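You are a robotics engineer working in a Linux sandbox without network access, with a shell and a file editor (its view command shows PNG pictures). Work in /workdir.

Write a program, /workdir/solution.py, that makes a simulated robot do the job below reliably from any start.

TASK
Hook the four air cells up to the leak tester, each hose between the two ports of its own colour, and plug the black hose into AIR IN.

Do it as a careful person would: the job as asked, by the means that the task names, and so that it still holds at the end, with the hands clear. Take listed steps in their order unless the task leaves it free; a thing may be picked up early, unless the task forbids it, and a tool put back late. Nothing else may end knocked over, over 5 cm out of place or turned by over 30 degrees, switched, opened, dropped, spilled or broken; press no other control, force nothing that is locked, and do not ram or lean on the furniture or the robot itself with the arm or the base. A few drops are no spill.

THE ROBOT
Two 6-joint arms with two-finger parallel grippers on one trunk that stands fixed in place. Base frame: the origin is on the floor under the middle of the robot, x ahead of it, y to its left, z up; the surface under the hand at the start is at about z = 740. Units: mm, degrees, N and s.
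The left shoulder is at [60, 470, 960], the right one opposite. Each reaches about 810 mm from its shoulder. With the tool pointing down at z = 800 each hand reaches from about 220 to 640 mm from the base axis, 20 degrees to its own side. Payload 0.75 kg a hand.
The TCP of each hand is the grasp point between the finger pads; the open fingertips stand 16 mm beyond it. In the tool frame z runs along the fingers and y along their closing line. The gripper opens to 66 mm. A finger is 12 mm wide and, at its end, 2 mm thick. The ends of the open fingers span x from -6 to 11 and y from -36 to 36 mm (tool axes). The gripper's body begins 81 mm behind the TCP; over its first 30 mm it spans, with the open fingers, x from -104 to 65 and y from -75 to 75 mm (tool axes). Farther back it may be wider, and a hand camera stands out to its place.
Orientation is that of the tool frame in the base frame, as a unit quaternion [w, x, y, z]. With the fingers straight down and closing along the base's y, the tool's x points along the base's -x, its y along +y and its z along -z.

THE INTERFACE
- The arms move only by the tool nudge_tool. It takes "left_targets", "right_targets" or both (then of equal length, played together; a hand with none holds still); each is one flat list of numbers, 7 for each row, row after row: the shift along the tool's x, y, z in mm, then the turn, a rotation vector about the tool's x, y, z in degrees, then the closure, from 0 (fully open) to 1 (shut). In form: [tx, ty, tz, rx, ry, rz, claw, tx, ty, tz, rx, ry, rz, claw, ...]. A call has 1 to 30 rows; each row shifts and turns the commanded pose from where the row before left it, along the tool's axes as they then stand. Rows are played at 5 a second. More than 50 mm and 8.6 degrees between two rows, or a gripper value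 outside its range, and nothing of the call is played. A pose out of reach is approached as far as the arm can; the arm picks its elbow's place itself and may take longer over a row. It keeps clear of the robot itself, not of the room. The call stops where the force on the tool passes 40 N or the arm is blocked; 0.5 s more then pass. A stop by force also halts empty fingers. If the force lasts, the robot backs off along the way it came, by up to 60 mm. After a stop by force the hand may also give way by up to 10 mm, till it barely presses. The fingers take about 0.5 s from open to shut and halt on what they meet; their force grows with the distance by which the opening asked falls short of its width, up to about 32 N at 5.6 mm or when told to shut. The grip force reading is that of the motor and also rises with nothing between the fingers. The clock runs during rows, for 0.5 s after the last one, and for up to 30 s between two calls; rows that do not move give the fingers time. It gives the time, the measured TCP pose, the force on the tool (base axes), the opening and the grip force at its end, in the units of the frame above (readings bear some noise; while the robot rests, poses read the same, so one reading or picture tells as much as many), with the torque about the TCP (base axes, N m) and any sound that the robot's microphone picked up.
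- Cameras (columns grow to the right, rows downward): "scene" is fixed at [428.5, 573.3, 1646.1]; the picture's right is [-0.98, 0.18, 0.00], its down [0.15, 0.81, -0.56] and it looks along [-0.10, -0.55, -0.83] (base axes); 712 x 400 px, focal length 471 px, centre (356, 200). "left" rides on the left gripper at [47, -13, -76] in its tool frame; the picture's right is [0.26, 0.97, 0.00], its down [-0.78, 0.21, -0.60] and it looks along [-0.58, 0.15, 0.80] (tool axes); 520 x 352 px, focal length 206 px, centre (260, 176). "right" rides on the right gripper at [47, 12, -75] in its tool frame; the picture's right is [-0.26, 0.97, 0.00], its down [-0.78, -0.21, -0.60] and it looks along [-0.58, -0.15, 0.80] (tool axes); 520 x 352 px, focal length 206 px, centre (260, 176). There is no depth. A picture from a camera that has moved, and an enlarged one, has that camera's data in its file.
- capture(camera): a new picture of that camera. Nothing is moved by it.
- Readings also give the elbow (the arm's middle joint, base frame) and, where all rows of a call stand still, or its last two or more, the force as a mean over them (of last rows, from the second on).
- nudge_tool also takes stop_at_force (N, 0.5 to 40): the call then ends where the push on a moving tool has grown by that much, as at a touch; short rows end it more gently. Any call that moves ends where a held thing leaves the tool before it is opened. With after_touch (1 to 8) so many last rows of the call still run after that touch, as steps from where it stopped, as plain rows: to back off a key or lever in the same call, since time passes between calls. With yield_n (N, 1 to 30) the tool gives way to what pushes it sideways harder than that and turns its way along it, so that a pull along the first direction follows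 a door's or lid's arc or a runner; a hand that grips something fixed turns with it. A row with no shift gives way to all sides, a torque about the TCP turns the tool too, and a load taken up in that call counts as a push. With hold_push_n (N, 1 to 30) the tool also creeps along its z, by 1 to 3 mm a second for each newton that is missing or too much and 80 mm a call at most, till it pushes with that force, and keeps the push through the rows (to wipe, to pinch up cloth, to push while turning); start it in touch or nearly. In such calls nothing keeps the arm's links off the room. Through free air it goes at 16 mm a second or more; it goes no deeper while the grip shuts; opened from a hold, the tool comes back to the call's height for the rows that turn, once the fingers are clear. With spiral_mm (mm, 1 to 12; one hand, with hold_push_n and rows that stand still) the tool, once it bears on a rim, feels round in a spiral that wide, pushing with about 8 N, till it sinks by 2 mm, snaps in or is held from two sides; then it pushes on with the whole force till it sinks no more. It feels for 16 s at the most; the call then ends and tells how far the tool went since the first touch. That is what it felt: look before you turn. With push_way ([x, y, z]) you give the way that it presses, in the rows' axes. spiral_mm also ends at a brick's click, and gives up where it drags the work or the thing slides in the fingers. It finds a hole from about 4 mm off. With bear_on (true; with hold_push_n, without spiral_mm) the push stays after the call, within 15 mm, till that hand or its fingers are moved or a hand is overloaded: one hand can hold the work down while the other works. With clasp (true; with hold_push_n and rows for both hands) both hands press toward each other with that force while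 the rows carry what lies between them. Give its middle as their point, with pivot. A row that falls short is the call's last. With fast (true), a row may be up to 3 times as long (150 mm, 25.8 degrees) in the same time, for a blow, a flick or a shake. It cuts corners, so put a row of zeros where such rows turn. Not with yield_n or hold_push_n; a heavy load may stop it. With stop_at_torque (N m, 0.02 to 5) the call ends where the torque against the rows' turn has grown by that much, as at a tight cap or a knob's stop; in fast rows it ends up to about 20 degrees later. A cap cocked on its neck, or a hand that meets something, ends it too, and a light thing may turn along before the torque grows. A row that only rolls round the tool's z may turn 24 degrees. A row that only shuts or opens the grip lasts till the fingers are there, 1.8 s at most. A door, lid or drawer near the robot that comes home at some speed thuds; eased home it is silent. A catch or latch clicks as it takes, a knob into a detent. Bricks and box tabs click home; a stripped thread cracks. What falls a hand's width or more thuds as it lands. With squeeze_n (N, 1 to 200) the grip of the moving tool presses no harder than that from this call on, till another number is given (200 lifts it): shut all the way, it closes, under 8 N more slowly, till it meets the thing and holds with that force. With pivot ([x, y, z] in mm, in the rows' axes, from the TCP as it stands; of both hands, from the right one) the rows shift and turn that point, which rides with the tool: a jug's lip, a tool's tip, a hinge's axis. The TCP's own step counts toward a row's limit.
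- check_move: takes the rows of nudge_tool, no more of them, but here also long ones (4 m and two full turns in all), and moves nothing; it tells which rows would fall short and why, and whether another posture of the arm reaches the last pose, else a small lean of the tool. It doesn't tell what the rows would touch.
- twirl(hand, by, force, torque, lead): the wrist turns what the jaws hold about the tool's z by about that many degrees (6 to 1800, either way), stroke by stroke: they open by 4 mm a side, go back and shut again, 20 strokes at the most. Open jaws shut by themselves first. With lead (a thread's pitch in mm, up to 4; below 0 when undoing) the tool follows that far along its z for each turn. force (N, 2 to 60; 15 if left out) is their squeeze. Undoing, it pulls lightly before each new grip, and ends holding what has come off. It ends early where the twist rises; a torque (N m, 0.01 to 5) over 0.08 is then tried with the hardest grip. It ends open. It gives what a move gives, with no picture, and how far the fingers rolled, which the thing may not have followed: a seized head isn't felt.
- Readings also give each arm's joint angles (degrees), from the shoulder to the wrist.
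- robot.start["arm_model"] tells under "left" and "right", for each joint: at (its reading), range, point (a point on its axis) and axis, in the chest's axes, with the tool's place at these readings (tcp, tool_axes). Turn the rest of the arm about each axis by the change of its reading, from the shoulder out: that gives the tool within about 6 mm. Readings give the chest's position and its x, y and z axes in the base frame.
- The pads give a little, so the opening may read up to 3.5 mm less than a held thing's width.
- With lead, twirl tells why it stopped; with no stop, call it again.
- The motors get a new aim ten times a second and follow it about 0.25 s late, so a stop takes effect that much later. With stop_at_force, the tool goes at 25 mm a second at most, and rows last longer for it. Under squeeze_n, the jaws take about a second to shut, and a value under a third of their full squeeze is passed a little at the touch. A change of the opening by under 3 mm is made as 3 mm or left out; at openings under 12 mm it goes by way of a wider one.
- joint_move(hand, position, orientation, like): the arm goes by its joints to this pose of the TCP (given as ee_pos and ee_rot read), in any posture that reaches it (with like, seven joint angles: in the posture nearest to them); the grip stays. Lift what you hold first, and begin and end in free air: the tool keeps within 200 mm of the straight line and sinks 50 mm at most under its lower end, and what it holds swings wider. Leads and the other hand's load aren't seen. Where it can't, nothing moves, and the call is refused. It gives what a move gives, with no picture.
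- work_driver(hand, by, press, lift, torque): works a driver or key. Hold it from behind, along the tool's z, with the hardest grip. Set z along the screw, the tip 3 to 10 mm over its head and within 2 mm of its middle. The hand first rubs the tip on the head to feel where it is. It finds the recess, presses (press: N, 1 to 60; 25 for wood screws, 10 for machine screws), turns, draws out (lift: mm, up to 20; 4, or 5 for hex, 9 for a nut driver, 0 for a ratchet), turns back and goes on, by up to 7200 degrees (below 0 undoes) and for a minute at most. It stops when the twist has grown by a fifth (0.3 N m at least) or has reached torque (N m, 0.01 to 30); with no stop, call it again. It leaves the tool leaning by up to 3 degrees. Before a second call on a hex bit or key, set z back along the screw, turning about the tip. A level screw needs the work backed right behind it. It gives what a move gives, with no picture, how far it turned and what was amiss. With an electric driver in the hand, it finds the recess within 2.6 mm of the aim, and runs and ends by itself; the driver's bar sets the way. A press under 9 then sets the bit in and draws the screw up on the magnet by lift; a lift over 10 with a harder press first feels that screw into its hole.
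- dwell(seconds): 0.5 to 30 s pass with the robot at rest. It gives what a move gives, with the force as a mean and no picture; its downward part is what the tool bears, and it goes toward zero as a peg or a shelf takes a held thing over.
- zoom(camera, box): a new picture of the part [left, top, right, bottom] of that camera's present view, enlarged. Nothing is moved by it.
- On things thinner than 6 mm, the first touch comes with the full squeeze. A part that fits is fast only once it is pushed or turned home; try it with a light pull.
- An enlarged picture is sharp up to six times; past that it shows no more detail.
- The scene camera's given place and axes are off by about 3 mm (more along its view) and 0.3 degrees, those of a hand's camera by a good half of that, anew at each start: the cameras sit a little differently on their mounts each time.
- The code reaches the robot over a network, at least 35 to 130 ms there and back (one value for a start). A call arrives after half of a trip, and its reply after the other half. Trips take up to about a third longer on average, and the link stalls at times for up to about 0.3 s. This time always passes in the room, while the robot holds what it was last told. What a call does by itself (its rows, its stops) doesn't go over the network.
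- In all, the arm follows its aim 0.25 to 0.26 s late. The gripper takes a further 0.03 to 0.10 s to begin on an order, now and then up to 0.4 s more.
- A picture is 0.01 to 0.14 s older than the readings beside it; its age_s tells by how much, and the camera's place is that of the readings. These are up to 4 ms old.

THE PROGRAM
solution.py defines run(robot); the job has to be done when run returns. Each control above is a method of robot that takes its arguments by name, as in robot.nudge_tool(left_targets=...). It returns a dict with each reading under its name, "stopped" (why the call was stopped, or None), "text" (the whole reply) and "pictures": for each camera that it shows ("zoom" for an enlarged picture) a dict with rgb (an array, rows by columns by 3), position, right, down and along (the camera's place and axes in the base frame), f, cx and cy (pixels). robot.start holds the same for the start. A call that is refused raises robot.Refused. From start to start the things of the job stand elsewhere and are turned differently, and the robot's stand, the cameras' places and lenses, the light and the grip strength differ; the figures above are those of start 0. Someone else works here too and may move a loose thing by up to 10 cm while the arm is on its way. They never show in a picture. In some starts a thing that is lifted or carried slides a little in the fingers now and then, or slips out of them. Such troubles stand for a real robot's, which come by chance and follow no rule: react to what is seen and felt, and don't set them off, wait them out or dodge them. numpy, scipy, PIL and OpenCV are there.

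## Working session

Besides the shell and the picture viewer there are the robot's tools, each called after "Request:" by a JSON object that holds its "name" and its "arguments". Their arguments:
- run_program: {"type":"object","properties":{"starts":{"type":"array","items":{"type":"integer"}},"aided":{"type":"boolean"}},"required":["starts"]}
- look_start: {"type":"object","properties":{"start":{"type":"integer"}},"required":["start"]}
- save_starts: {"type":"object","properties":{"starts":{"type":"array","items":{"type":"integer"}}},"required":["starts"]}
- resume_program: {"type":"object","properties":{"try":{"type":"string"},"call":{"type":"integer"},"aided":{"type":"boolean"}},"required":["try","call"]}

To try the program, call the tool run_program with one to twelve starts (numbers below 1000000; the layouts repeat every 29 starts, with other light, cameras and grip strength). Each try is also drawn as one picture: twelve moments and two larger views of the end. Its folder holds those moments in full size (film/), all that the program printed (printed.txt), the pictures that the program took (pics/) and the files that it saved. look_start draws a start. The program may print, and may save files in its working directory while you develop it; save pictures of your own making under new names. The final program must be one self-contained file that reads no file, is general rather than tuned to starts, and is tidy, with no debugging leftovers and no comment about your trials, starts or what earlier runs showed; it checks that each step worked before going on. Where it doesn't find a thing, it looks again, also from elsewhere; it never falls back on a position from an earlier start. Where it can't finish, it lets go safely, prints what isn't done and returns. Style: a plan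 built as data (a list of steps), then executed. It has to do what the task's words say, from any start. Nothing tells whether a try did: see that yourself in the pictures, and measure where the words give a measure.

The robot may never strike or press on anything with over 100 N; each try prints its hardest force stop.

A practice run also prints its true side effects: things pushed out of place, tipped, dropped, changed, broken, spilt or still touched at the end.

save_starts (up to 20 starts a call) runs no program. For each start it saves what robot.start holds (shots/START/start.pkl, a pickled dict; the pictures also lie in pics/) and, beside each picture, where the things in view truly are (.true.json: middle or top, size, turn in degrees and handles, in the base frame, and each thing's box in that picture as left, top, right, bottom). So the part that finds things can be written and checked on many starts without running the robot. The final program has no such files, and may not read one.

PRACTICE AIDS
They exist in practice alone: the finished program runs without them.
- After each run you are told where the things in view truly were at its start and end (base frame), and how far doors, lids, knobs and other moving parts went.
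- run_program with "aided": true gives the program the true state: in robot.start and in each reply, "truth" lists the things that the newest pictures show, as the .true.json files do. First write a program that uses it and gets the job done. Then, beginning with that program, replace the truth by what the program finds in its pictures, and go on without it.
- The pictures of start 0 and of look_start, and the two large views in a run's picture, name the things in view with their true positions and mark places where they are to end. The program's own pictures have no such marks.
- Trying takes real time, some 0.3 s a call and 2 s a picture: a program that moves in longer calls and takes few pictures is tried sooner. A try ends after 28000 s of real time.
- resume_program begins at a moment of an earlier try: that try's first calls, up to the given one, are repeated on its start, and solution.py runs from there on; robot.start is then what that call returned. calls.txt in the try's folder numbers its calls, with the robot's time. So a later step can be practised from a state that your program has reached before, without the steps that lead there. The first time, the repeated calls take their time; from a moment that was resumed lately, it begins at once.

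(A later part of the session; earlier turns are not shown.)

```bash
cd /workdir; cat > tmp/mont2.py <<'E'
import pickle, numpy as np, cv2, json
from PIL import Image
S={i:pickle.load(open(f'shots/{i}/start.pkl','rb')) for i in list(range(31))+[44,45]}
rows=[]
for i in (1,3,6):
    rows.append(np.hstack([cv2.resize(S[i]['pictures'][c]['rgb'][::-1,::-1],None,fx=1.4,fy=1.4,interpolation=cv2.INTER_CUBIC) for c in ('left','right')]))
Image.fromarray(np.vstack(rows)).save('tmp/hands.png')
for i in list(range(20,31))+[44,45]:
    s=S[i];p=s['pictures']['scene']
    print(i,p['position'],p['along'],p['f'],s['left_ee_pos'],s['right_ee_pos'])
    T=json.load(open(f'shots/{i}/pics/000_scene.true.json'))['things']
    print('    ',[(t['name'][:3],t['centre'],t['yaw']) for t in T if 'plug' in t['name']])
ims=[S[i]['pictures']['scene']['rgb'] for i in list(range(20,30))]
Image.fromarray(np.vstack([np.hstack(ims[j:j+2]) for j in (0,2,4,6,8)])).save('tmp/scenes4.png')
E
python3 tmp/mont2.py
```

```text
20 [ 484.3  640.9 1706.8] [-0.0956 -0.4811 -0.8714] 452.0 [276.9, 220.7, 1146.4] [284.8, -53.3, 1043.5]
     [('gre', [230.0, 313.0, 748.0], 5.0), ('gre', [256.0, -323.0, 748.0], -1.0), ('red', [301.0, 307.0, 748.0], 13.0), ('red', [302.0, -330.0, 748.0], -8.0), ('blu', [333.0, 218.0, 748.0], 5.0), ('blu', [368.0, -418.0, 748.0], 2.0), ('yel', [381.0, 279.0, 748.0], 8.0), ('yel', [434.0, -356.0, 748.0], 1.0), ('bla', [413.0, 380.0, 748.0], 51.0)]
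21 [ 291.8 -932.9 1440.8] [-0.0085  0.8077 -0.5895] 375.0 [317.9, 156.3, 1045.6] [282.2, -67.1, 1044.8]
     [('gre', [241.0, 125.0, 748.0], 19.0), ('gre', [311.0, -499.0, 748.0], 2.0), ('red', [279.0, 284.0, 748.0], 6.0), ('red', [296.0, -350.0, 748.0], 11.0), ('blu', [328.0, 272.0, 748.0], -177.0), ('blu', [425.0, -356.0, 748.0], -170.0), ('yel', [397.0, 237.0, 748.0], 160.0), ('yel', [376.0, -358.0, 748.0], 28.0), ('bla', [428.0, 349.0, 748.0], 61.0)]
22 [ 131.7  791.6 1487.7] [ 0.3446 -0.6953 -0.6307] 493.8 [258.6, 131.0, 1106.6] [266.7, -111.9, 1094.3]
     [('gre', [307.0, 184.0, 748.0], 3.0), ('gre', [309.0, -453.0, 748.0], -4.0), ('red', [328.0, 294.0, 748.0], 15.0), ('red', [343.0, -343.0, 748.0], -7.0), ('blu', [388.0, 173.0, 748.0], 6.0), ('blu', [491.0, -450.0, 748.0], 8.0), ('yel', [443.0, 221.0, 749.0], -62.0), ('yel', [436.0, -403.0, 749.0], 111.0), ('bla', [462.0, 342.0, 748.0], 59.0)]
23 [ 490.  -844.8 1526.1] [-0.1032  0.7295 -0.6761] 369.1 [360.1, 213.3, 1045.3] [323.7, -143.5, 1045.1]
     [('gre', [339.0, 289.0, 748.0], 3.0), ('gre', [335.0, -348.0, 748.0], -4.0), ('red', [387.0, 154.0, 748.0], -165.0), ('red', [509.0, -471.0, 748.0], -170.0), ('blu', [432.0, 273.0, 748.0], 155.0), ('blu', [445.0, -355.0, 748.0], 4.0), ('yel', [530.0, 280.0, 748.0], 2.0), ('yel', [512.0, -357.0, 748.0], -6.0), ('bla', [468.0, 345.0, 748.0], 69.0)]
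24 [ 200.8 -976.3 1468.6] [ 0.1003  0.7885 -0.6068] 371.2 [325.1, 141.2, 1044.7] [330.2, -127.3, 1044.6]
     [('gre', [451.0, 63.0, 748.0], -35.0), ('gre', [328.0, -561.0, 748.0], -5.0), ('red', [416.0, 150.0, 748.0], -174.0), ('red', [287.0, -444.0, 748.0], 4.0), ('blu', [298.0, 219.0, 748.0], 170.0), ('blu', [426.0, -369.0, 748.0], -169.0), ('yel', [351.0, 234.0, 748.0], -9.0), ('yel', [389.0, -393.0, 748.0], -9.0), ('bla', [392.0, 307.0, 748.0], 59.0)]
25 [ 502.6 1134.  2235.7] [-0.1114 -0.587  -0.8019] 549.5 [364.0, 205.9, 1044.8] [339.4, -100.3, 1044.2]
     [('gre', [238.0, 290.0, 748.0], 3.0), ('gre', [234.0, -347.0, 748.0], -4.0), ('red', [296.0, 271.0, 748.0], 11.0), ('red', [267.0, -365.0, 748.0], -11.0), ('blu', [341.0, 196.0, 748.0], -1.0), ('blu', [318.0, -440.0, 748.0], -3.0), ('yel', [397.0, 270.0, 748.0], 5.0), ('yel', [417.0, -366.0, 748.0], -2.0), ('bla', [414.0, 326.0, 748.0], 48.0)]
26 [ 124.9 -995.5 1479. ] [ 0.2402  0.76   -0.604 ] 375.3 [342.6, 91.2, 1043.9] [298.7, -190.8, 1099.5]
     [('gre', [466.0, 2.0, 748.0], 130.0), ('gre', [403.0, -620.0, 748.0], -1.0), ('red', [387.0, 98.0, 748.0], 20.0), ('red', [390.0, -539.0, 748.0], -5.0), ('blu', [445.0, 109.0, 748.0], -11.0), ('blu', [554.0, -506.0, 748.0], 24.0), ('yel', [511.0, 154.0, 748.0], 3.0), ('yel', [502.0, -483.0, 748.0], -12.0), ('bla', [478.0, 204.0, 748.0], 62.0)]
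27 [ 301.1 -846.3 1539.3] [ 0.0307  0.7305 -0.6822] 375.8 [271.6, 103.8, 1079.3] [261.0, -127.1, 1095.4]
     [('gre', [310.0, 204.0, 748.0], 2.0), ('gre', [304.0, -433.0, 748.0], -4.0), ('red', [366.0, 249.0, 748.0], 11.0), ('red', [341.0, -388.0, 748.0], -11.0), ('blu', [374.0, 162.0, 748.0], 1.0), ('blu', [370.0, -475.0, 748.0], -2.0), ('yel', [481.0, 161.0, 748.0], 8.0), ('yel', [514.0, -474.0, 748.0], 12.0), ('bla', [418.0, 305.0, 748.0], 69.0)]
28 [  304.2 -1173.9  1737.6] [ 0.0358  0.766  -0.6418] 525.8 [336.8, 109.9, 1044.5] [366.4, -202.6, 1045.5]
     [('gre', [297.0, 161.0, 748.0], 2.0), ('gre', [290.0, -476.0, 748.0], -4.0), ('red', [472.0, 123.0, 748.0], 12.0), ('red', [451.0, -513.0, 748.0], -10.0), ('blu', [360.0, 171.0, 748.0], 3.0), ('blu', [376.0, -465.0, 748.0], 0.0), ('yel', [390.0, 242.0, 748.0], 7.0), ('yel', [443.0, -393.0, 748.0], 1.0), ('bla', [443.0, 257.0, 748.0], -76.0)]
29 [  126.6 -1271.9  1703.1] [ 0.1112  0.7879 -0.6057] 531.7 [285.1, 54.9, 1044.5] [313.4, -165.1, 1045.7]
     [('gre', [226.0, 95.0, 748.0], 5.0), ('gre', [246.0, -542.0, 748.0], -2.0), ('red', [306.0, 165.0, 748.0], 12.0), ('red', [292.0, -472.0, 748.0], -10.0), ('blu', [433.0, 38.0, 748.0], 4.0), ('blu', [459.0, -598.0, 748.0], 1.0), ('yel', [362.0, 169.0, 748.0], 6.0), ('yel', [392.0, -467.0, 748.0], -1.0), ('bla', [390.0, 267.0, 748.0], 64.0)]
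30 [ 404.1 -774.  1640.7] [-0.0282  0.6276 -0.778 ] 365.8 [334.3, 117.0, 1044.7] [326.7, -136.0, 1045.2]
     [('gre', [433.0, 237.0, 748.0], 159.0), ('gre', [357.0, -380.0, 748.0], 7.0), ('red', [264.0, 186.0, 712.0], -91.0), ('red', [378.0, -376.0, 748.0], 162.0), ('blu', [533.0, 118.0, 748.0], -179.0), ('blu', [448.0, -505.0, 748.0], 179.0), ('yel', [455.0, 200.0, 748.0], 5.0), ('yel', [530.0, -426.0, 748.0], -11.0), ('bla', [478.0, 269.0, 748.0], 56.0)]
44 [ 434.4  482.5 1783.6] [-0.0183 -0.4292 -0.903 ] 434.8 [320.2, 151.6, 1044.8] [328.1, -134.1, 1044.3]
     [('gre', [545.0, 105.0, 753.0], 164.0), ('gre', [371.0, -481.0, 748.0], -173.0), ('red', [334.0, 290.0, 748.0], 48.0), ('red', [392.0, -340.0, 748.0], -71.0), ('blu', [527.0, 73.0, 748.0], 14.0), ('blu', [501.0, -544.0, 748.0], 16.0), ('yel', [468.0, 171.0, 748.0], 6.0), ('yel', [545.0, -457.0, 748.0], 0.0), ('bla', [498.0, 299.0, 748.0], 63.0)]
45 [ 561.3 -861.6 2031.9] [-0.1104  0.516  -0.8495] 517.1 [261.3, 126.5, 1097.2] [333.4, -118.2, 1044.1]
     [('gre', [306.0, 140.0, 748.0], 6.0), ('gre', [331.0, -496.0, 748.0], -2.0), ('red', [326.0, 103.0, 748.0], 31.0), ('red', [457.0, -520.0, 748.0], 2.0), ('blu', [387.0, 203.0, 748.0], -170.0), ('blu', [397.0, -426.0, 748.0], -163.0), ('yel', [484.0, 212.0, 748.0], 1.0), ('yel', [406.0, -415.0, 761.0], -142.0), ('bla', [479.0, 288.0, 748.0], 57.0)]
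```

View /workdir/tmp/hands.png

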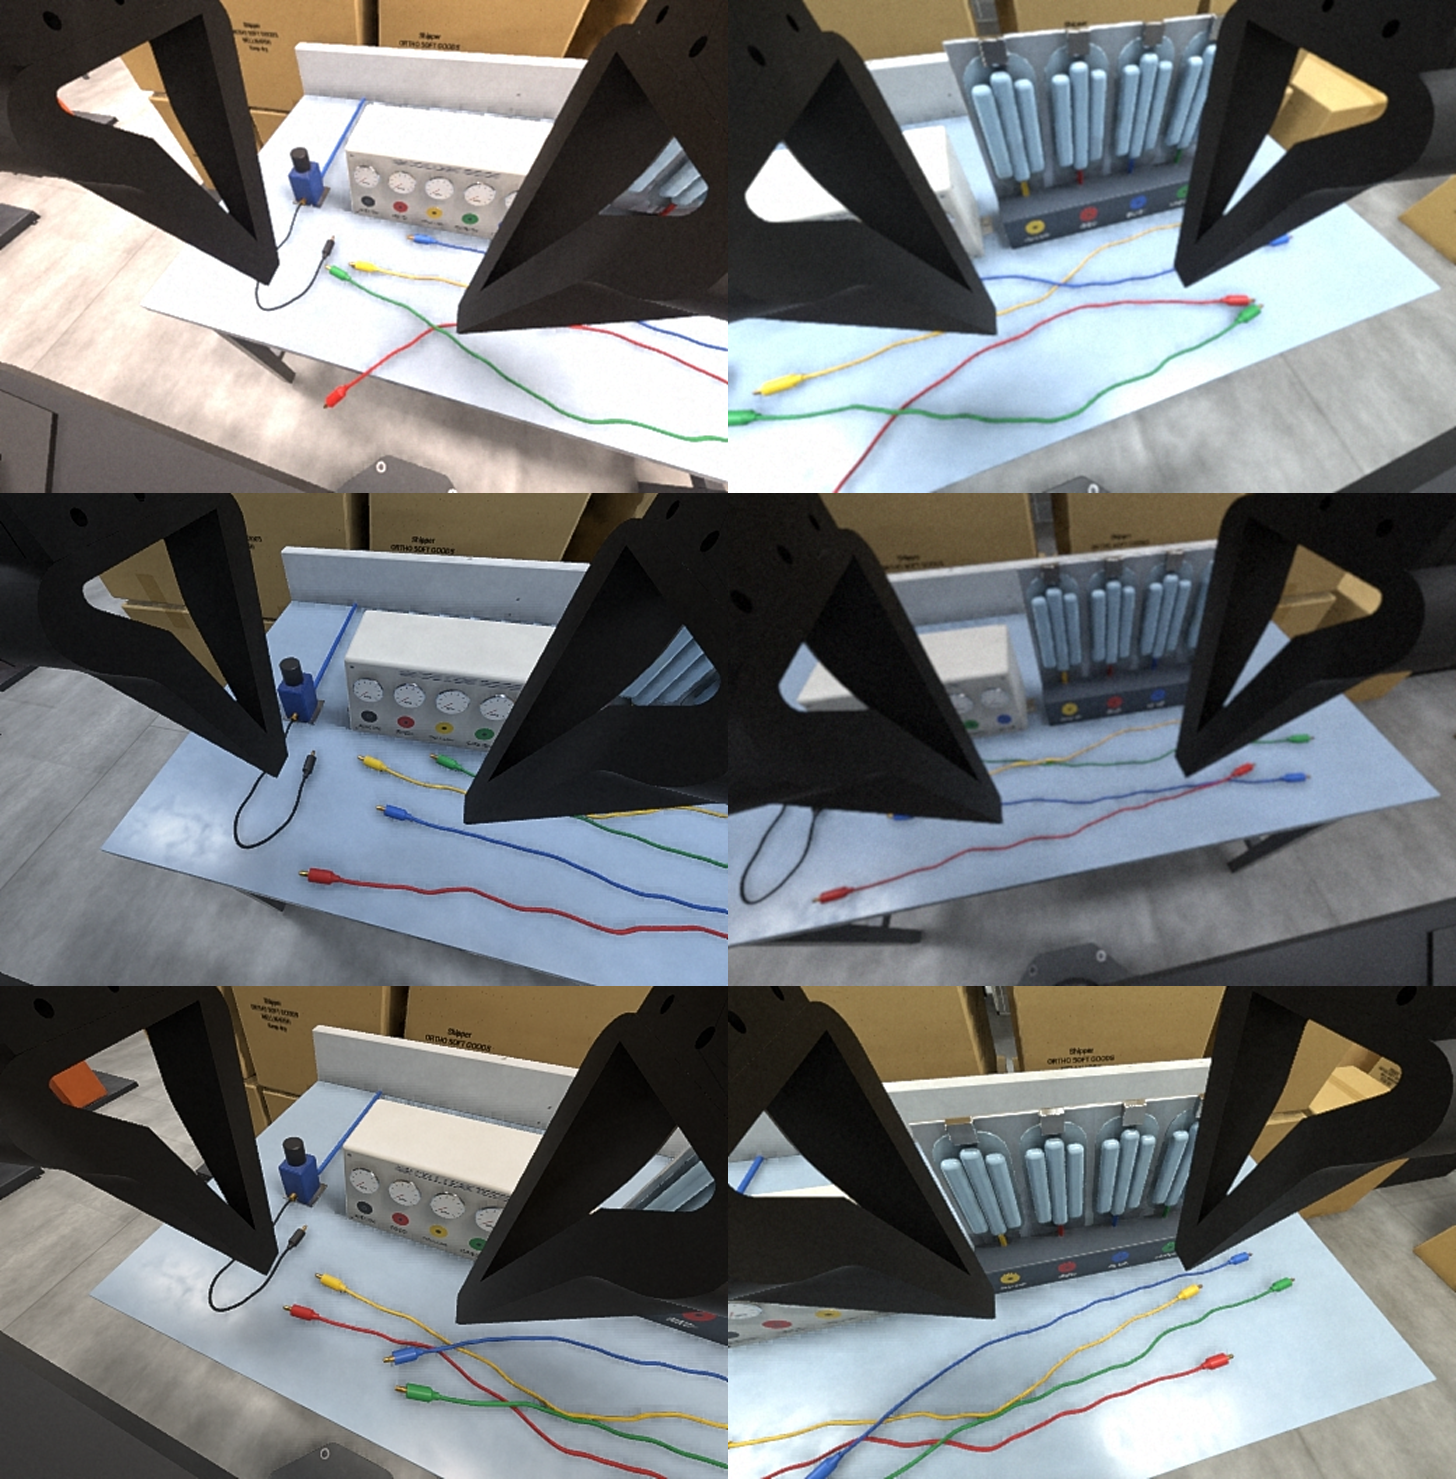

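View /workdir/tmp/scenes4.png

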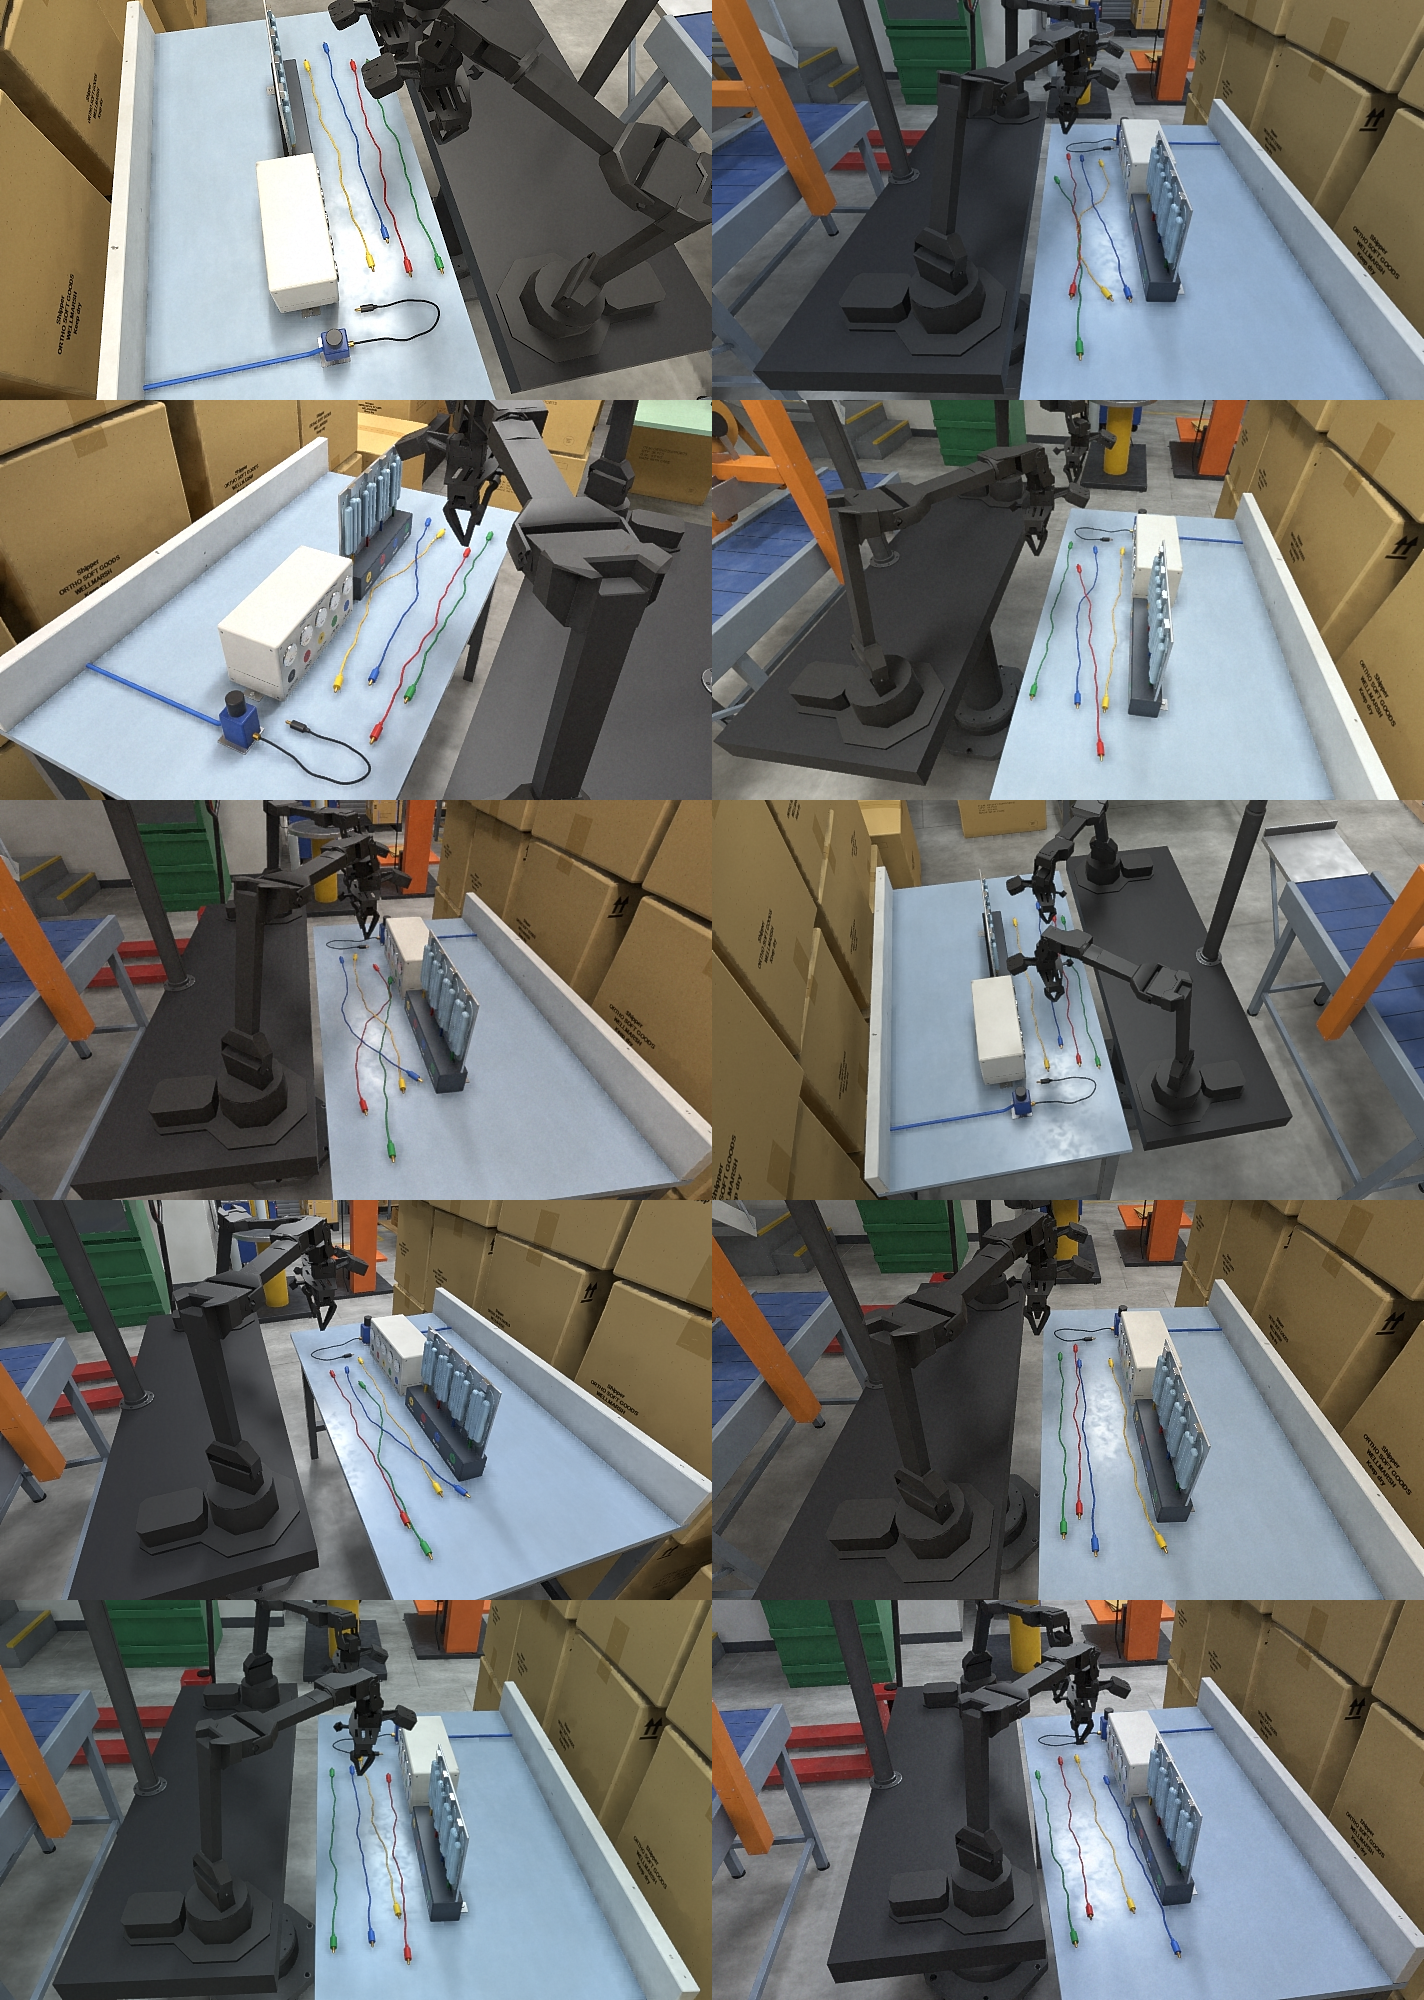

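```bash
cd /workdir
cat > solution.py <<'E'
import numpy as np, time
from scipy.spatial.transform import Rotation as Rot
def quatR(q): return Rot.from_quat([q[1],q[2],q[3],q[0]]).as_matrix()
def toolR(yaw,tilt):
    y,t=np.radians([yaw,tilt]); f=np.array([np.cos(y),np.sin(y),0]); e=np.array([0,0,1.])
    z=np.sin(t)*f-np.cos(t)*e; x=-np.cos(t)*f-np.sin(t)*e
    return np.column_stack([x,np.cross(z,x),z])
def run(robot):
    cmd={h:(np.array(robot.start[h+'_ee_pos']),quatR(robot.start[h+'_ee_rot'])) for h in('left','right')}
    def go(h,p,R,claw=0,step=30,**kw):
        p=np.array(p,float); p0,R0=cmd[h]
        rv=Rot.from_matrix(R0.T@R).as_rotvec(degrees=True)
        n=max(1,int(np.ceil(max(np.linalg.norm(p-p0)/step,np.linalg.norm(rv)/7))))
        rows=[]
        for i in range(n):
            Ri=R0@Rot.from_rotvec(rv*i/n,degrees=True).as_matrix()
            rows+=list(Ri.T@(p-p0)/n)+list(rv/n)+[claw]
        t=time.time()
        r=robot.nudge_tool(**{h+'_targets':[float(v) for v in rows]},**kw)
        cmd[h]=(p,R)
        print(h,'t',r['time'],'real %.1f'%(time.time()-t),'err',np.round(np.array(r[h+'_ee_pos'])-p,1),np.round(Rot.from_matrix(quatR(r[h+'_ee_rot'])@R.T).as_rotvec(degrees=True),1),'F',r[h+'_force'],r['stopped'],list(r['pictures']),r[h+'_joint angles'])
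        return r
    r=go('left',[370,110,900],toolR(0,45)); print(r['text']); print(r.keys())
    for i in range(3): go('left',*cmd['left'])
    go('right',[370,-260,900],toolR(0,45))
    go('left',[400,110,815],toolR(0,45))
    go('right',[420,-260,815],toolR(0,45))
    for h in('left','right'):
        t=time.time(); r=robot.capture(camera=h); print(time.time()-t,r['text'])
        t=time.time(); r=robot.zoom(camera=h,box=[130,88,390,264]); print(time.time()-t,r['text'],{k:(v.shape if k=='rgb' else v) for k,v in r['pictures']['zoom'].items()})
    r=robot.zoom(camera='scene',box=[220,100,420,300]); print({k:(v.shape if k=='rgb' else v) for k,v in r['pictures']['zoom'].items()})
    for d in (1,1,1,1,1,1,-1,-1,-1,-1,-1,-1):
        go('left',cmd['left'][0]+[0,d,0],cmd['left'][1])
    for d in (1,1,1,1,1,1,-1,-1,-1,-1,-1,-1):
        go('left',cmd['left'][0]+[0,0,d],cmd['left'][1])
    for c in (.25,.5,.75,1):
        r=go('left',*cmd['left'],claw=c); print(c,r['left_finger_gap'],r['left_gripper_force']); robot.capture(camera='left')
    go('left',[380,100,850],toolR(0,45))
    go('left',[362,160,800],toolR(90,45))
    robot.capture(camera='left'); robot.zoom(camera='left',box=[200,50,400,200])
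    r=robot.zoom(camera='scene',box=[270,150,430,310])
E
```

```text
(no output)
```

Request:
{"name": "run_program", "arguments": {"starts": [0], "aided": true}}

```text
start 0: the program ran to its end; ended at 38 s after 49 calls; force stops 0; side effects: none; picture: runs/004_start0/film.png
truly, at the start (base frame, mm): green hose middle [238.0, -223.0, 743.0]; green hose plug middle [226.0, 95.0, 748.0], turned 5.0 degrees; green hose plug middle [246.0, -542.0, 748.0], turned -2.0 degrees; red hose middle [301.0, -154.0, 743.0]; red hose plug middle [306.0, 165.0, 748.0], turned 12.0 degrees; red hose plug middle [292.0, -472.0, 748.0], turned -10.0 degrees; blue hose middle [449.0, -280.0, 743.0]; blue hose plug middle [433.0, 38.0, 748.0], turned 4.0 degrees; blue hose plug middle [459.0, -599.0, 748.0], turned 1.0 degrees; yellow hose middle [379.0, -149.0, 743.0]; yellow hose plug middle [362.0, 169.0, 748.0], turned 6.0 degrees; yellow hose plug middle [392.0, -468.0, 748.0], turned -1.0 degrees; black hose middle [332.0, 302.0, 746.0]; black hose plug middle [390.0, 267.0, 748.0], turned 64.0 degrees
truly, at the end (base frame, mm): green hose middle [238.0, -223.0, 743.0]; green hose plug middle [226.0, 95.0, 748.0], turned 5.0 degrees; red hose middle [301.0, -154.0, 743.0]; red hose plug middle [306.0, 165.0, 748.0], turned 12.0 degrees; blue hose middle [449.0, -280.0, 743.0]; blue hose plug middle [433.0, 38.0, 748.0], turned 4.0 degrees; blue hose plug middle [459.0, -599.0, 748.0], turned 1.0 degrees; yellow hose middle [379.0, -149.0, 743.0]; yellow hose plug middle [362.0, 169.0, 748.0], turned 6.0 degrees; black hose middle [332.0, 302.0, 746.0]; black hose plug middle [390.0, 267.0, 748.0], turned 64.0 degrees
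.8 err [0.5 1.6 3.7] [-0.6  0.1 -0. ] F [-5.3, 12.7, 4.2] None [] [60.8, 31.8, 0.0, 106.3, -70.9, 40.4, 117.4]
left t 20.1 real 0.7 err [0.4 1.6 2.7] [-0.5  0.2  0. ] F [-5.6, 11.9, 3.3] None [] [60.8, 31.8, 0.0, 106.2, -70.6, 40.5, 117.1]
left t 20.9 real 0.7 err [0.3 1.6 1.7] [-0.4  0.2 -0. ] F [-5.2, 10.0, 2.0] None [] [60.8, 31.8, 0.0, 106.2, -70.5, 40.5, 116.9]
left t 21.7 real 0.7 err [0.2 1.6 0.7] [-0.3  0.2  0. ] F [-3.7, 8.1, 1.0] None [] [60.8, 31.8, 0.0, 106.1, -70.3, 40.6, 116.7]
left t 22.5 real 0.7 err [ 0.2  1.4 -0.2] [-0.3  0.2 -0.1] F [-0.6, 3.5, -0.9] None [] [60.9, 31.8, 0.0, 106.1, -70.3, 40.6, 116.6]
left t 23.3 real 0.6 err [ 0.2  1.4 -1.2] [-0.3  0.3  0. ] F [-1.2, 3.4, -0.7] None [] [60.9, 31.8, 0.0, 106.1, -70.3, 40.6, 116.5]
left t 24.1 real 0.8 err [ 0.   1.4 -2.2] [-0.2  0.3 -0.2] F [-0.6, 3.1, -1.2] None [] [60.9, 31.8, 0.0, 106.0, -70.1, 40.6, 116.4]
left t 24.9 real 0.6 err [ 0.1  1.3 -1.1] [-0.1  0.3 -0. ] F [-0.6, 3.2, -1.4] None [] [60.9, 31.8, 0.0, 106.0, -70.1, 40.6, 116.3]
left t 25.7 real 0.6 err [0.1 1.2 0. ] [-0.1  0.3 -0. ] F [-1.3, 4.8, 0.7] None [] [60.9, 31.8, 0.0, 106.0, -70.1, 40.6, 116.3]
left t 26.5 real 0.6 err [0.2 1.1 1. ] [-0.2  0.3 -0.1] F [0.0, 2.6, 1.0] None [] [60.9, 31.8, 0.0, 106.0, -70.1, 40.7, 116.3]
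left t 27.3 real 0.6 err [0.5 0.7 2.6] [-0.3  0.1 -0.1] F [-3.3, 6.5, 3.0] None [] [60.9, 31.8, 0.0, 106.0, -70.3, 40.7, 116.5]
left t 28.1 real 0.6 err [0.7 0.5 3.8] [-0.5  0.1 -0.1] F [-2.7, 5.6, 3.9] None [] [60.9, 31.9, 0.0, 106.0, -70.4, 40.7, 116.8]
left t 28.9 real 0.6 err [0.8 0.2 5. ] [-0.5 -0.   0. ] F [-4.1, 6.9, 4.0] None [] [60.9, 31.9, 0.0, 105.9, -70.5, 40.7, 116.9]
left t 29.9 real 1.0 err [0.6 0.  4.7] [-0.7  0.1  0.1] F [-4.0, 9.1, 4.2] None [] [60.9, 31.9, 0.0, 105.8, -70.4, 40.7, 117.0]
0.25 49.9 0.1
left t 31.0 real 0.8 err [ 1.  -0.4  5.2] [-0.7 -0.   0.3] F [-3.3, 8.4, 4.5] None [] [60.9, 31.9, 0.0, 105.8, -70.6, 40.7, 117.3]
0.5 33.0 0.1
left t 32.1 real 0.7 err [ 1.3 -1.   5. ] [-0.8 -0.   0.2] F [-0.6, 0.5, 3.7] None [] [60.9, 31.9, 0.0, 105.8, -70.7, 40.6, 117.3]
0.75 16.9 0.0
left t 33.2 real 0.8 err [0.7 0.  4.7] [-0.5  0.1  0. ] F [-6.1, 11.6, 3.5] None [] [60.9, 31.9, 0.0, 105.8, -70.2, 40.8, 116.8]
1 0.0 25.0
left t 34.4 real 0.8 err [ -0.5   3.6 -12.9] [1.  0.7 0.2] F [3.3, -3.5, -8.1] None [] [64.0, 29.3, 0.0, 105.7, -64.7, 44.4, 112.2]
left t 37.6 real 2.8 err [-0.6 -2.5  4.1] [-0.5  0.1 -0.4] F [-12.1, 17.8, 4.3] None [] [56.4, 54.2, 0.0, 63.7, -23.4, 100.3, 149.7]
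```

```bash
cd /workdir/runs/004_start0; ls . pics; head -c 6000 printed.txt; head -5 calls.txt
```

```text
.:
calls.txt
film
film.png
pics
printed.txt
solution.py

pics:
000_left.json
000_left.png
000_right.json
000_right.png
000_scene.json
000_scene.png
009_left.json
009_left.png
010_zoom.json
010_zoom.png
011_right.json
011_right.png
012_zoom.json
012_zoom.png
013_zoom.json
013_zoom.png
043_left.json
043_left.png
045_left.json
045_left.png
047_left.json
047_left.png
049_left.json
049_left.png
053_left.json
053_left.png
054_zoom.json
054_zoom.png
055_zoom.json
055_zoom.png
left t 2.0 real 1.7 err [ 3.  -0.3  9.1] [-1.2 -0.1  0.6] F [1.3, -3.1, 5.1] None [] [64.4, 18.9, 0.0, 106.6, -58.2, 48.4, 103.8]
time: 2.0
left_ee_pos: [373.0, 109.7, 909.1]
left_ee_rot: [0.383, -0.009, 0.923, -0.008]
left_force: [1.3, -3.1, 5.1]
left_torque: [0.21, 0.01, 0.27]
left_finger_gap: 66.0
left_gripper_force: 0.0
left_joint angles: [64.4, 18.9, 0.0, 106.6, -58.2, 48.4, 103.8]
left_elbow: [125.9, 331.0, 1224.0]
right_ee_pos: [365.0, -203.9, 1046.0]
right_ee_rot: [-0.003, -0.002, 1.0, -0.002]
right_force: [-1.7, 0.0, -1.9]
right_torque: [0.05, -0.21, 0.01]
right_finger_gap: 66.0
right_gripper_force: 0.1
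right_joint angles: [41.0, 9.1, 0.0, 81.1, 0.2, 90.3, 40.8]
right_elbow: [140.1, -400.0, 1247.1]
left joints allow a turn about the tool's z of: [280.0, -70.0]
chest position: [0.1, -0.2, 959.8]
chest axes: [[1.0, 0.0, 0.0], [0.0, 1.0, 0.0], [0.0, 0.0, 1.0]]
dict_keys(['stopped', 'text', 'time', 'left_ee_pos', 'left_ee_rot', 'left_force', 'left_torque', 'left_finger_gap', 'left_gripper_force', 'left_joint angles', 'left_elbow', 'right_ee_pos', 'right_ee_rot', 'right_force', 'right_torque', 'right_finger_gap', 'right_gripper_force', 'right_joint angles', 'right_elbow', "left joints allow a turn about the tool's z of", 'chest position', 'chest axes', 'truth', 'pictures'])
left t 2.8 real 0.7 err [ 3.4 -0.4  8.8] [-1.  -0.4  0.2] F [1.8, -2.5, 5.9] None [] [64.5, 19.0, 0.0, 106.8, -58.8, 48.2, 104.0]
left t 3.6 real 0.6 err [ 3.2 -0.3  8.3] [-1.  -0.4  0.2] F [0.9, -1.7, 5.2] None [] [64.5, 19.0, 0.0, 106.8, -58.8, 48.2, 104.0]
left t 4.4 real 0.6 err [ 3.1 -0.2  8.1] [-0.9 -0.3  0.1] F [0.8, -1.0, 5.0] None [] [64.5, 19.0, 0.0, 106.9, -58.8, 48.2, 104.0]
right t 6.4 real 1.6 err [3.  0.5 7. ] [ 1.  -0.4 -0.9] F [-0.2, 1.4, 5.3] None [] [50.9, 0.0, 0.0, 135.3, -72.4, 35.3, 110.9]
left t 7.8 real 1.3 err [-1.5  0.6  5.8] [-0.3 -0.   0. ] F [-7.0, 10.4, 5.8] None [] [61.2, 31.6, 0.0, 106.2, -70.3, 41.0, 116.7]
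right t 9.2 real 1.0 err [0.5 0.4 5.3] [ 0.3 -0.3 -0.2] F [-7.0, -4.8, 5.5] None [] [43.9, 19.6, 0.0, 131.2, -102.0, 30.1, 138.2]
0.6734471321105957 taken
0.6870155334472656 2.00 times; it has an f, cx and cy of its own {'position': array([312.9,  96.9, 842.1]), 'right': array([-0.1789,  0.9661, -0.1862]), 'down': array([0.1257, 0.2101, 0.9695]), 'along': array([ 0.9758,  0.15  , -0.159 ]), 'f': 411.5, 'cx': 260.0, 'cy': 176.0, 'age_s': 0.027, 'rgb': (352, 520, 3)}
0.6088330745697021 taken
0.5814430713653564 2.00 times; it has an f, cx and cy of its own {'position': array([ 334.8, -247.8,  838.6]), 'right': array([0.1808, 0.9654, 0.1876]), 'down': array([ 0.1209, -0.2111,  0.9699]), 'along': array([ 0.976 , -0.1527, -0.1549]), 'f': 411.5, 'cx': 260.0, 'cy': 176.0, 'age_s': 0.024, 'rgb': (352, 520, 3)}
{'position': array([ 428.5,  573.3, 1646.1]), 'right': array([-0.9842,  0.1769,  0.    ]), 'down': array([ 0.1464,  0.815 , -0.5607]), 'along': array([-0.0992, -0.5518, -0.828 ]), 'f': 942.6, 'cx': 428.0, 'cy': 200.0, 'age_s': 0.043, 'rgb': (400, 712, 3)}
left t 10.5 real 0.7 err [-0.1 -1.2  5.7] [-0.4 -0.  -0.2] F [-6.6, 7.4, 5.5] None [] [61.1, 31.7, 0.0, 106.0, -70.5, 40.8, 116.9]
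left t 11.3 real 0.6 err [ 0.8 -2.1  6.1] [-0.5 -0.2 -0.1] F [-2.8, 0.9, 4.4] None [] [60.9, 31.7, 0.0, 106.0, -70.8, 40.7, 117.0]
left t 12.1 real 0.7 err [ 1.6 -3.2  6.2] [-0.7 -0.3 -0.2] F [-1.2, -2.0, 4.2] None [] [60.9, 31.7, 0.0, 106.0, -71.0, 40.6, 117.3]
left t 12.9 real 0.8 err [ 1.7 -4.2  6.1] [-0.7 -0.3 -0.2] F [0.5, -4.4, 3.7] None [] [60.8, 31.8, 0.0, 106.0, -71.2, 40.6, 117.4]
left t 13.7 real 0.7 err [ 1.2 -4.   4.9] [-0.6 -0.3 -0.1] F [1.9, -5.6, 2.7] None [] [60.8, 31.8, 0.0, 106.3, -71.4, 40.5, 117.7]
left t 14.5 real 0.7 err [ 1.4 -3.4  3.9] [-0.4 -0.2 -0. ] F [1.8, -7.5, 1.0] None [] [60.7, 31.8, 0.0, 106.5, -71.4, 40.4, 117.7]
left t 15.3 real 0.7 err [ 1.4 -2.2  3.7] [-0.5 -0.  -0.1] F [0.6, -4.6, 1.2] None [] [60.7, 31.8, 0.0, 106.5, -71.4, 40.4, 117.7]
left t 16.1 real 0.7 err [ 1.3 -1.2  3.6] [-0.5 -0.  -0.1] F [-0.6, 2.1, 1.2] None [] [60.7, 31.8, 0.0, 106.5, -71.4, 40.4, 117.7]
left t 16.9 real 0.7 err [ 1.2 -0.1  3.5] [-0.5 -0.1 -0.1] F [-1.9, 3.6, 0.8] None [] [60.7, 31.8, 0.0, 106.5, -71.4, 40.4, 117.7]
left t 17.7 real 0.7 err [0.8 0.8 3.3] [-0.6 -0.   0.1] F [-3.4, 9.2, 3.0] None [] [60.7, 31.8, 0.0, 106.5, -71.2, 40.4, 117.7]
left t 18.5 real 1.0 err [0.7 1.6 3.2] [-0.5 -0.   0. ] F [-5.3, 11.1, 3.1] None [] [60.7, 31.8, 0.0, 106.5, -71.1, 40.4, 117.6]
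left t 19.3 real 0.8 err [0.5 1.6 3.7] [-0.6  0.1 -0. ] F [-5.3, 12.7, 4.2] None [] [60.8, 31.8, 0.0, 106.3, -70.9, 40.4, 117.4]
left t 20.1 real 0.7 err [0.4 1.6 2.7] [-0.5  0.2  0. ] F [-5.6, 11.9, 3.3] None [] [60.8, 31.8, 0.0, 106.2, -70.6, 40.5, 117.1]
left t 20.9 real 0.7 err [0.3 1.6 1.7] [-0.4  0.2 -0. ] F [-5.2, 10.0, 2.0] None [] [60.8, 31.8, 0.0, 106.2, -70.5, 40.5, 116.9]
left t 21.7 real 0.7 err [0.2 1.6 0.7] [-0.3  0.2  0. ] F [-3.7, 8.1, 1.0] None [] [60.8, 31.8, 0.0, 106.1, -70.3, 40.6, 116.7]
left t 22.5 real 0.7 err [ 0.2  1.4 -0.2] [-0.3  0.2 -0.1] F [-0.6, 3.5, -0.9] None [] [60.9, 31.8, 0.0, 106.1, -70.3, 40.6, 116.6]
left t 23.3 real 0.6 err [ 0.2  1.4 -1.2] [-0.3  0.3  0. ] F [-1.2, 3.4, -0.7] None [] [60.9, 31.8, 0.0, 106.1, -70.3, 40.6, 116.5]
left t 24.1 real 0.8 err [ 0.   1.4 -2.2] [-0.2  0.3 -0.2] F [-0.6, 3.1, -1.2] None [] [60.9, 31.8, 0.0, 106.0, -70.1, 40.6, 116.4]
left t 24.9 real 0.6 err [ 0.1  1.3 -1.1] [-0.1  0.3 -0. ] F [-0.6, 3.2, -1.4] None [] [60.9, 31.8, 0.0, 106.0, -70.1, 40.6, 116.3]
left t 25.7 real 0.6 err [0.1 1.2 0. ] [-0.1  0.3 -0. ] F [-1.3, 4.8, 0.7] None [] [60.9, 31.8, 0.0, 106.0, -70.1, 40.6, 116.3]
left t 26.5 real 0.6 err [0.2 1.1 1. ] [-0.2  0.3 -0.1] F [0.0, 2.6, 1.0] None [] [60.9, 31.8, 0.0, 106.0, -70.1, 40.7, 116.3]
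left t 27.3 real 0.6 err [0.5 0.7 2.6] [-0.3  0.1 -0.1] F [-3.3, 6.5, 3.0] None [] [60.9, 31.8, 0.0, 106.0, -70.3, 40.7, 116.5]
left t 28.1 real 0.6 err [0.7 0.5 3.8] [-0.5  0.1 -0.1] F [-2.7, 5.6, 3.9] None [] [60.9, 31.9, 0.0, 106.0, -70.4, 40.7, 1 2.0 s nudge_tool
2 2.8 s nudge_tool
3 3.6 s nudge_tool
4 4.4 s nudge_tool
5 6.4 s nudge_tool
```

```bash
cd /workdir; cat > tmp/m.py <<'E'
import sys, numpy as np, cv2
from PIL import Image
# usage: m.py out cols scale files...
out,cols,sc=sys.argv[1],int(sys.argv[2]),float(sys.argv[3]); fs=sys.argv[4:]
ims=[]
for f in fs:
    a=np.array(Image.open(f).convert('RGB'))
    a=cv2.resize(a,(int(520*sc),int(352*sc)),interpolation=cv2.INTER_AREA if sc<1 else cv2.INTER_CUBIC) if a.shape[1]==520 else cv2.resize(a,(int(520*sc),int(520*sc*a.shape[0]/a.shape[1])),interpolation=cv2.INTER_AREA)
    c=np.zeros((int(352*sc),int(520*sc),3),np.uint8); h=min(c.shape[0],a.shape[0]); c[:h]=a[:h]
    cv2.putText(c,f.split('/')[-1][:-4],(3,12),0,.42,(255,0,255),1); ims.append(c)
while len(ims)%cols: ims.append(ims[0]*0)
Image.fromarray(np.vstack([np.hstack(ims[i:i+cols]) for i in range(0,len(ims),cols)])).save(out)
E
cd runs/004_start0/pics; python3 /workdir/tmp/m.py /workdir/tmp/a.png 3 1 009_left.png 010_zoom.png 011_right.png 012_zoom.png 013_zoom.png 047_left.png 053_left.png 054_zoom.png 055_zoom.png
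```

```text
(no output)
```

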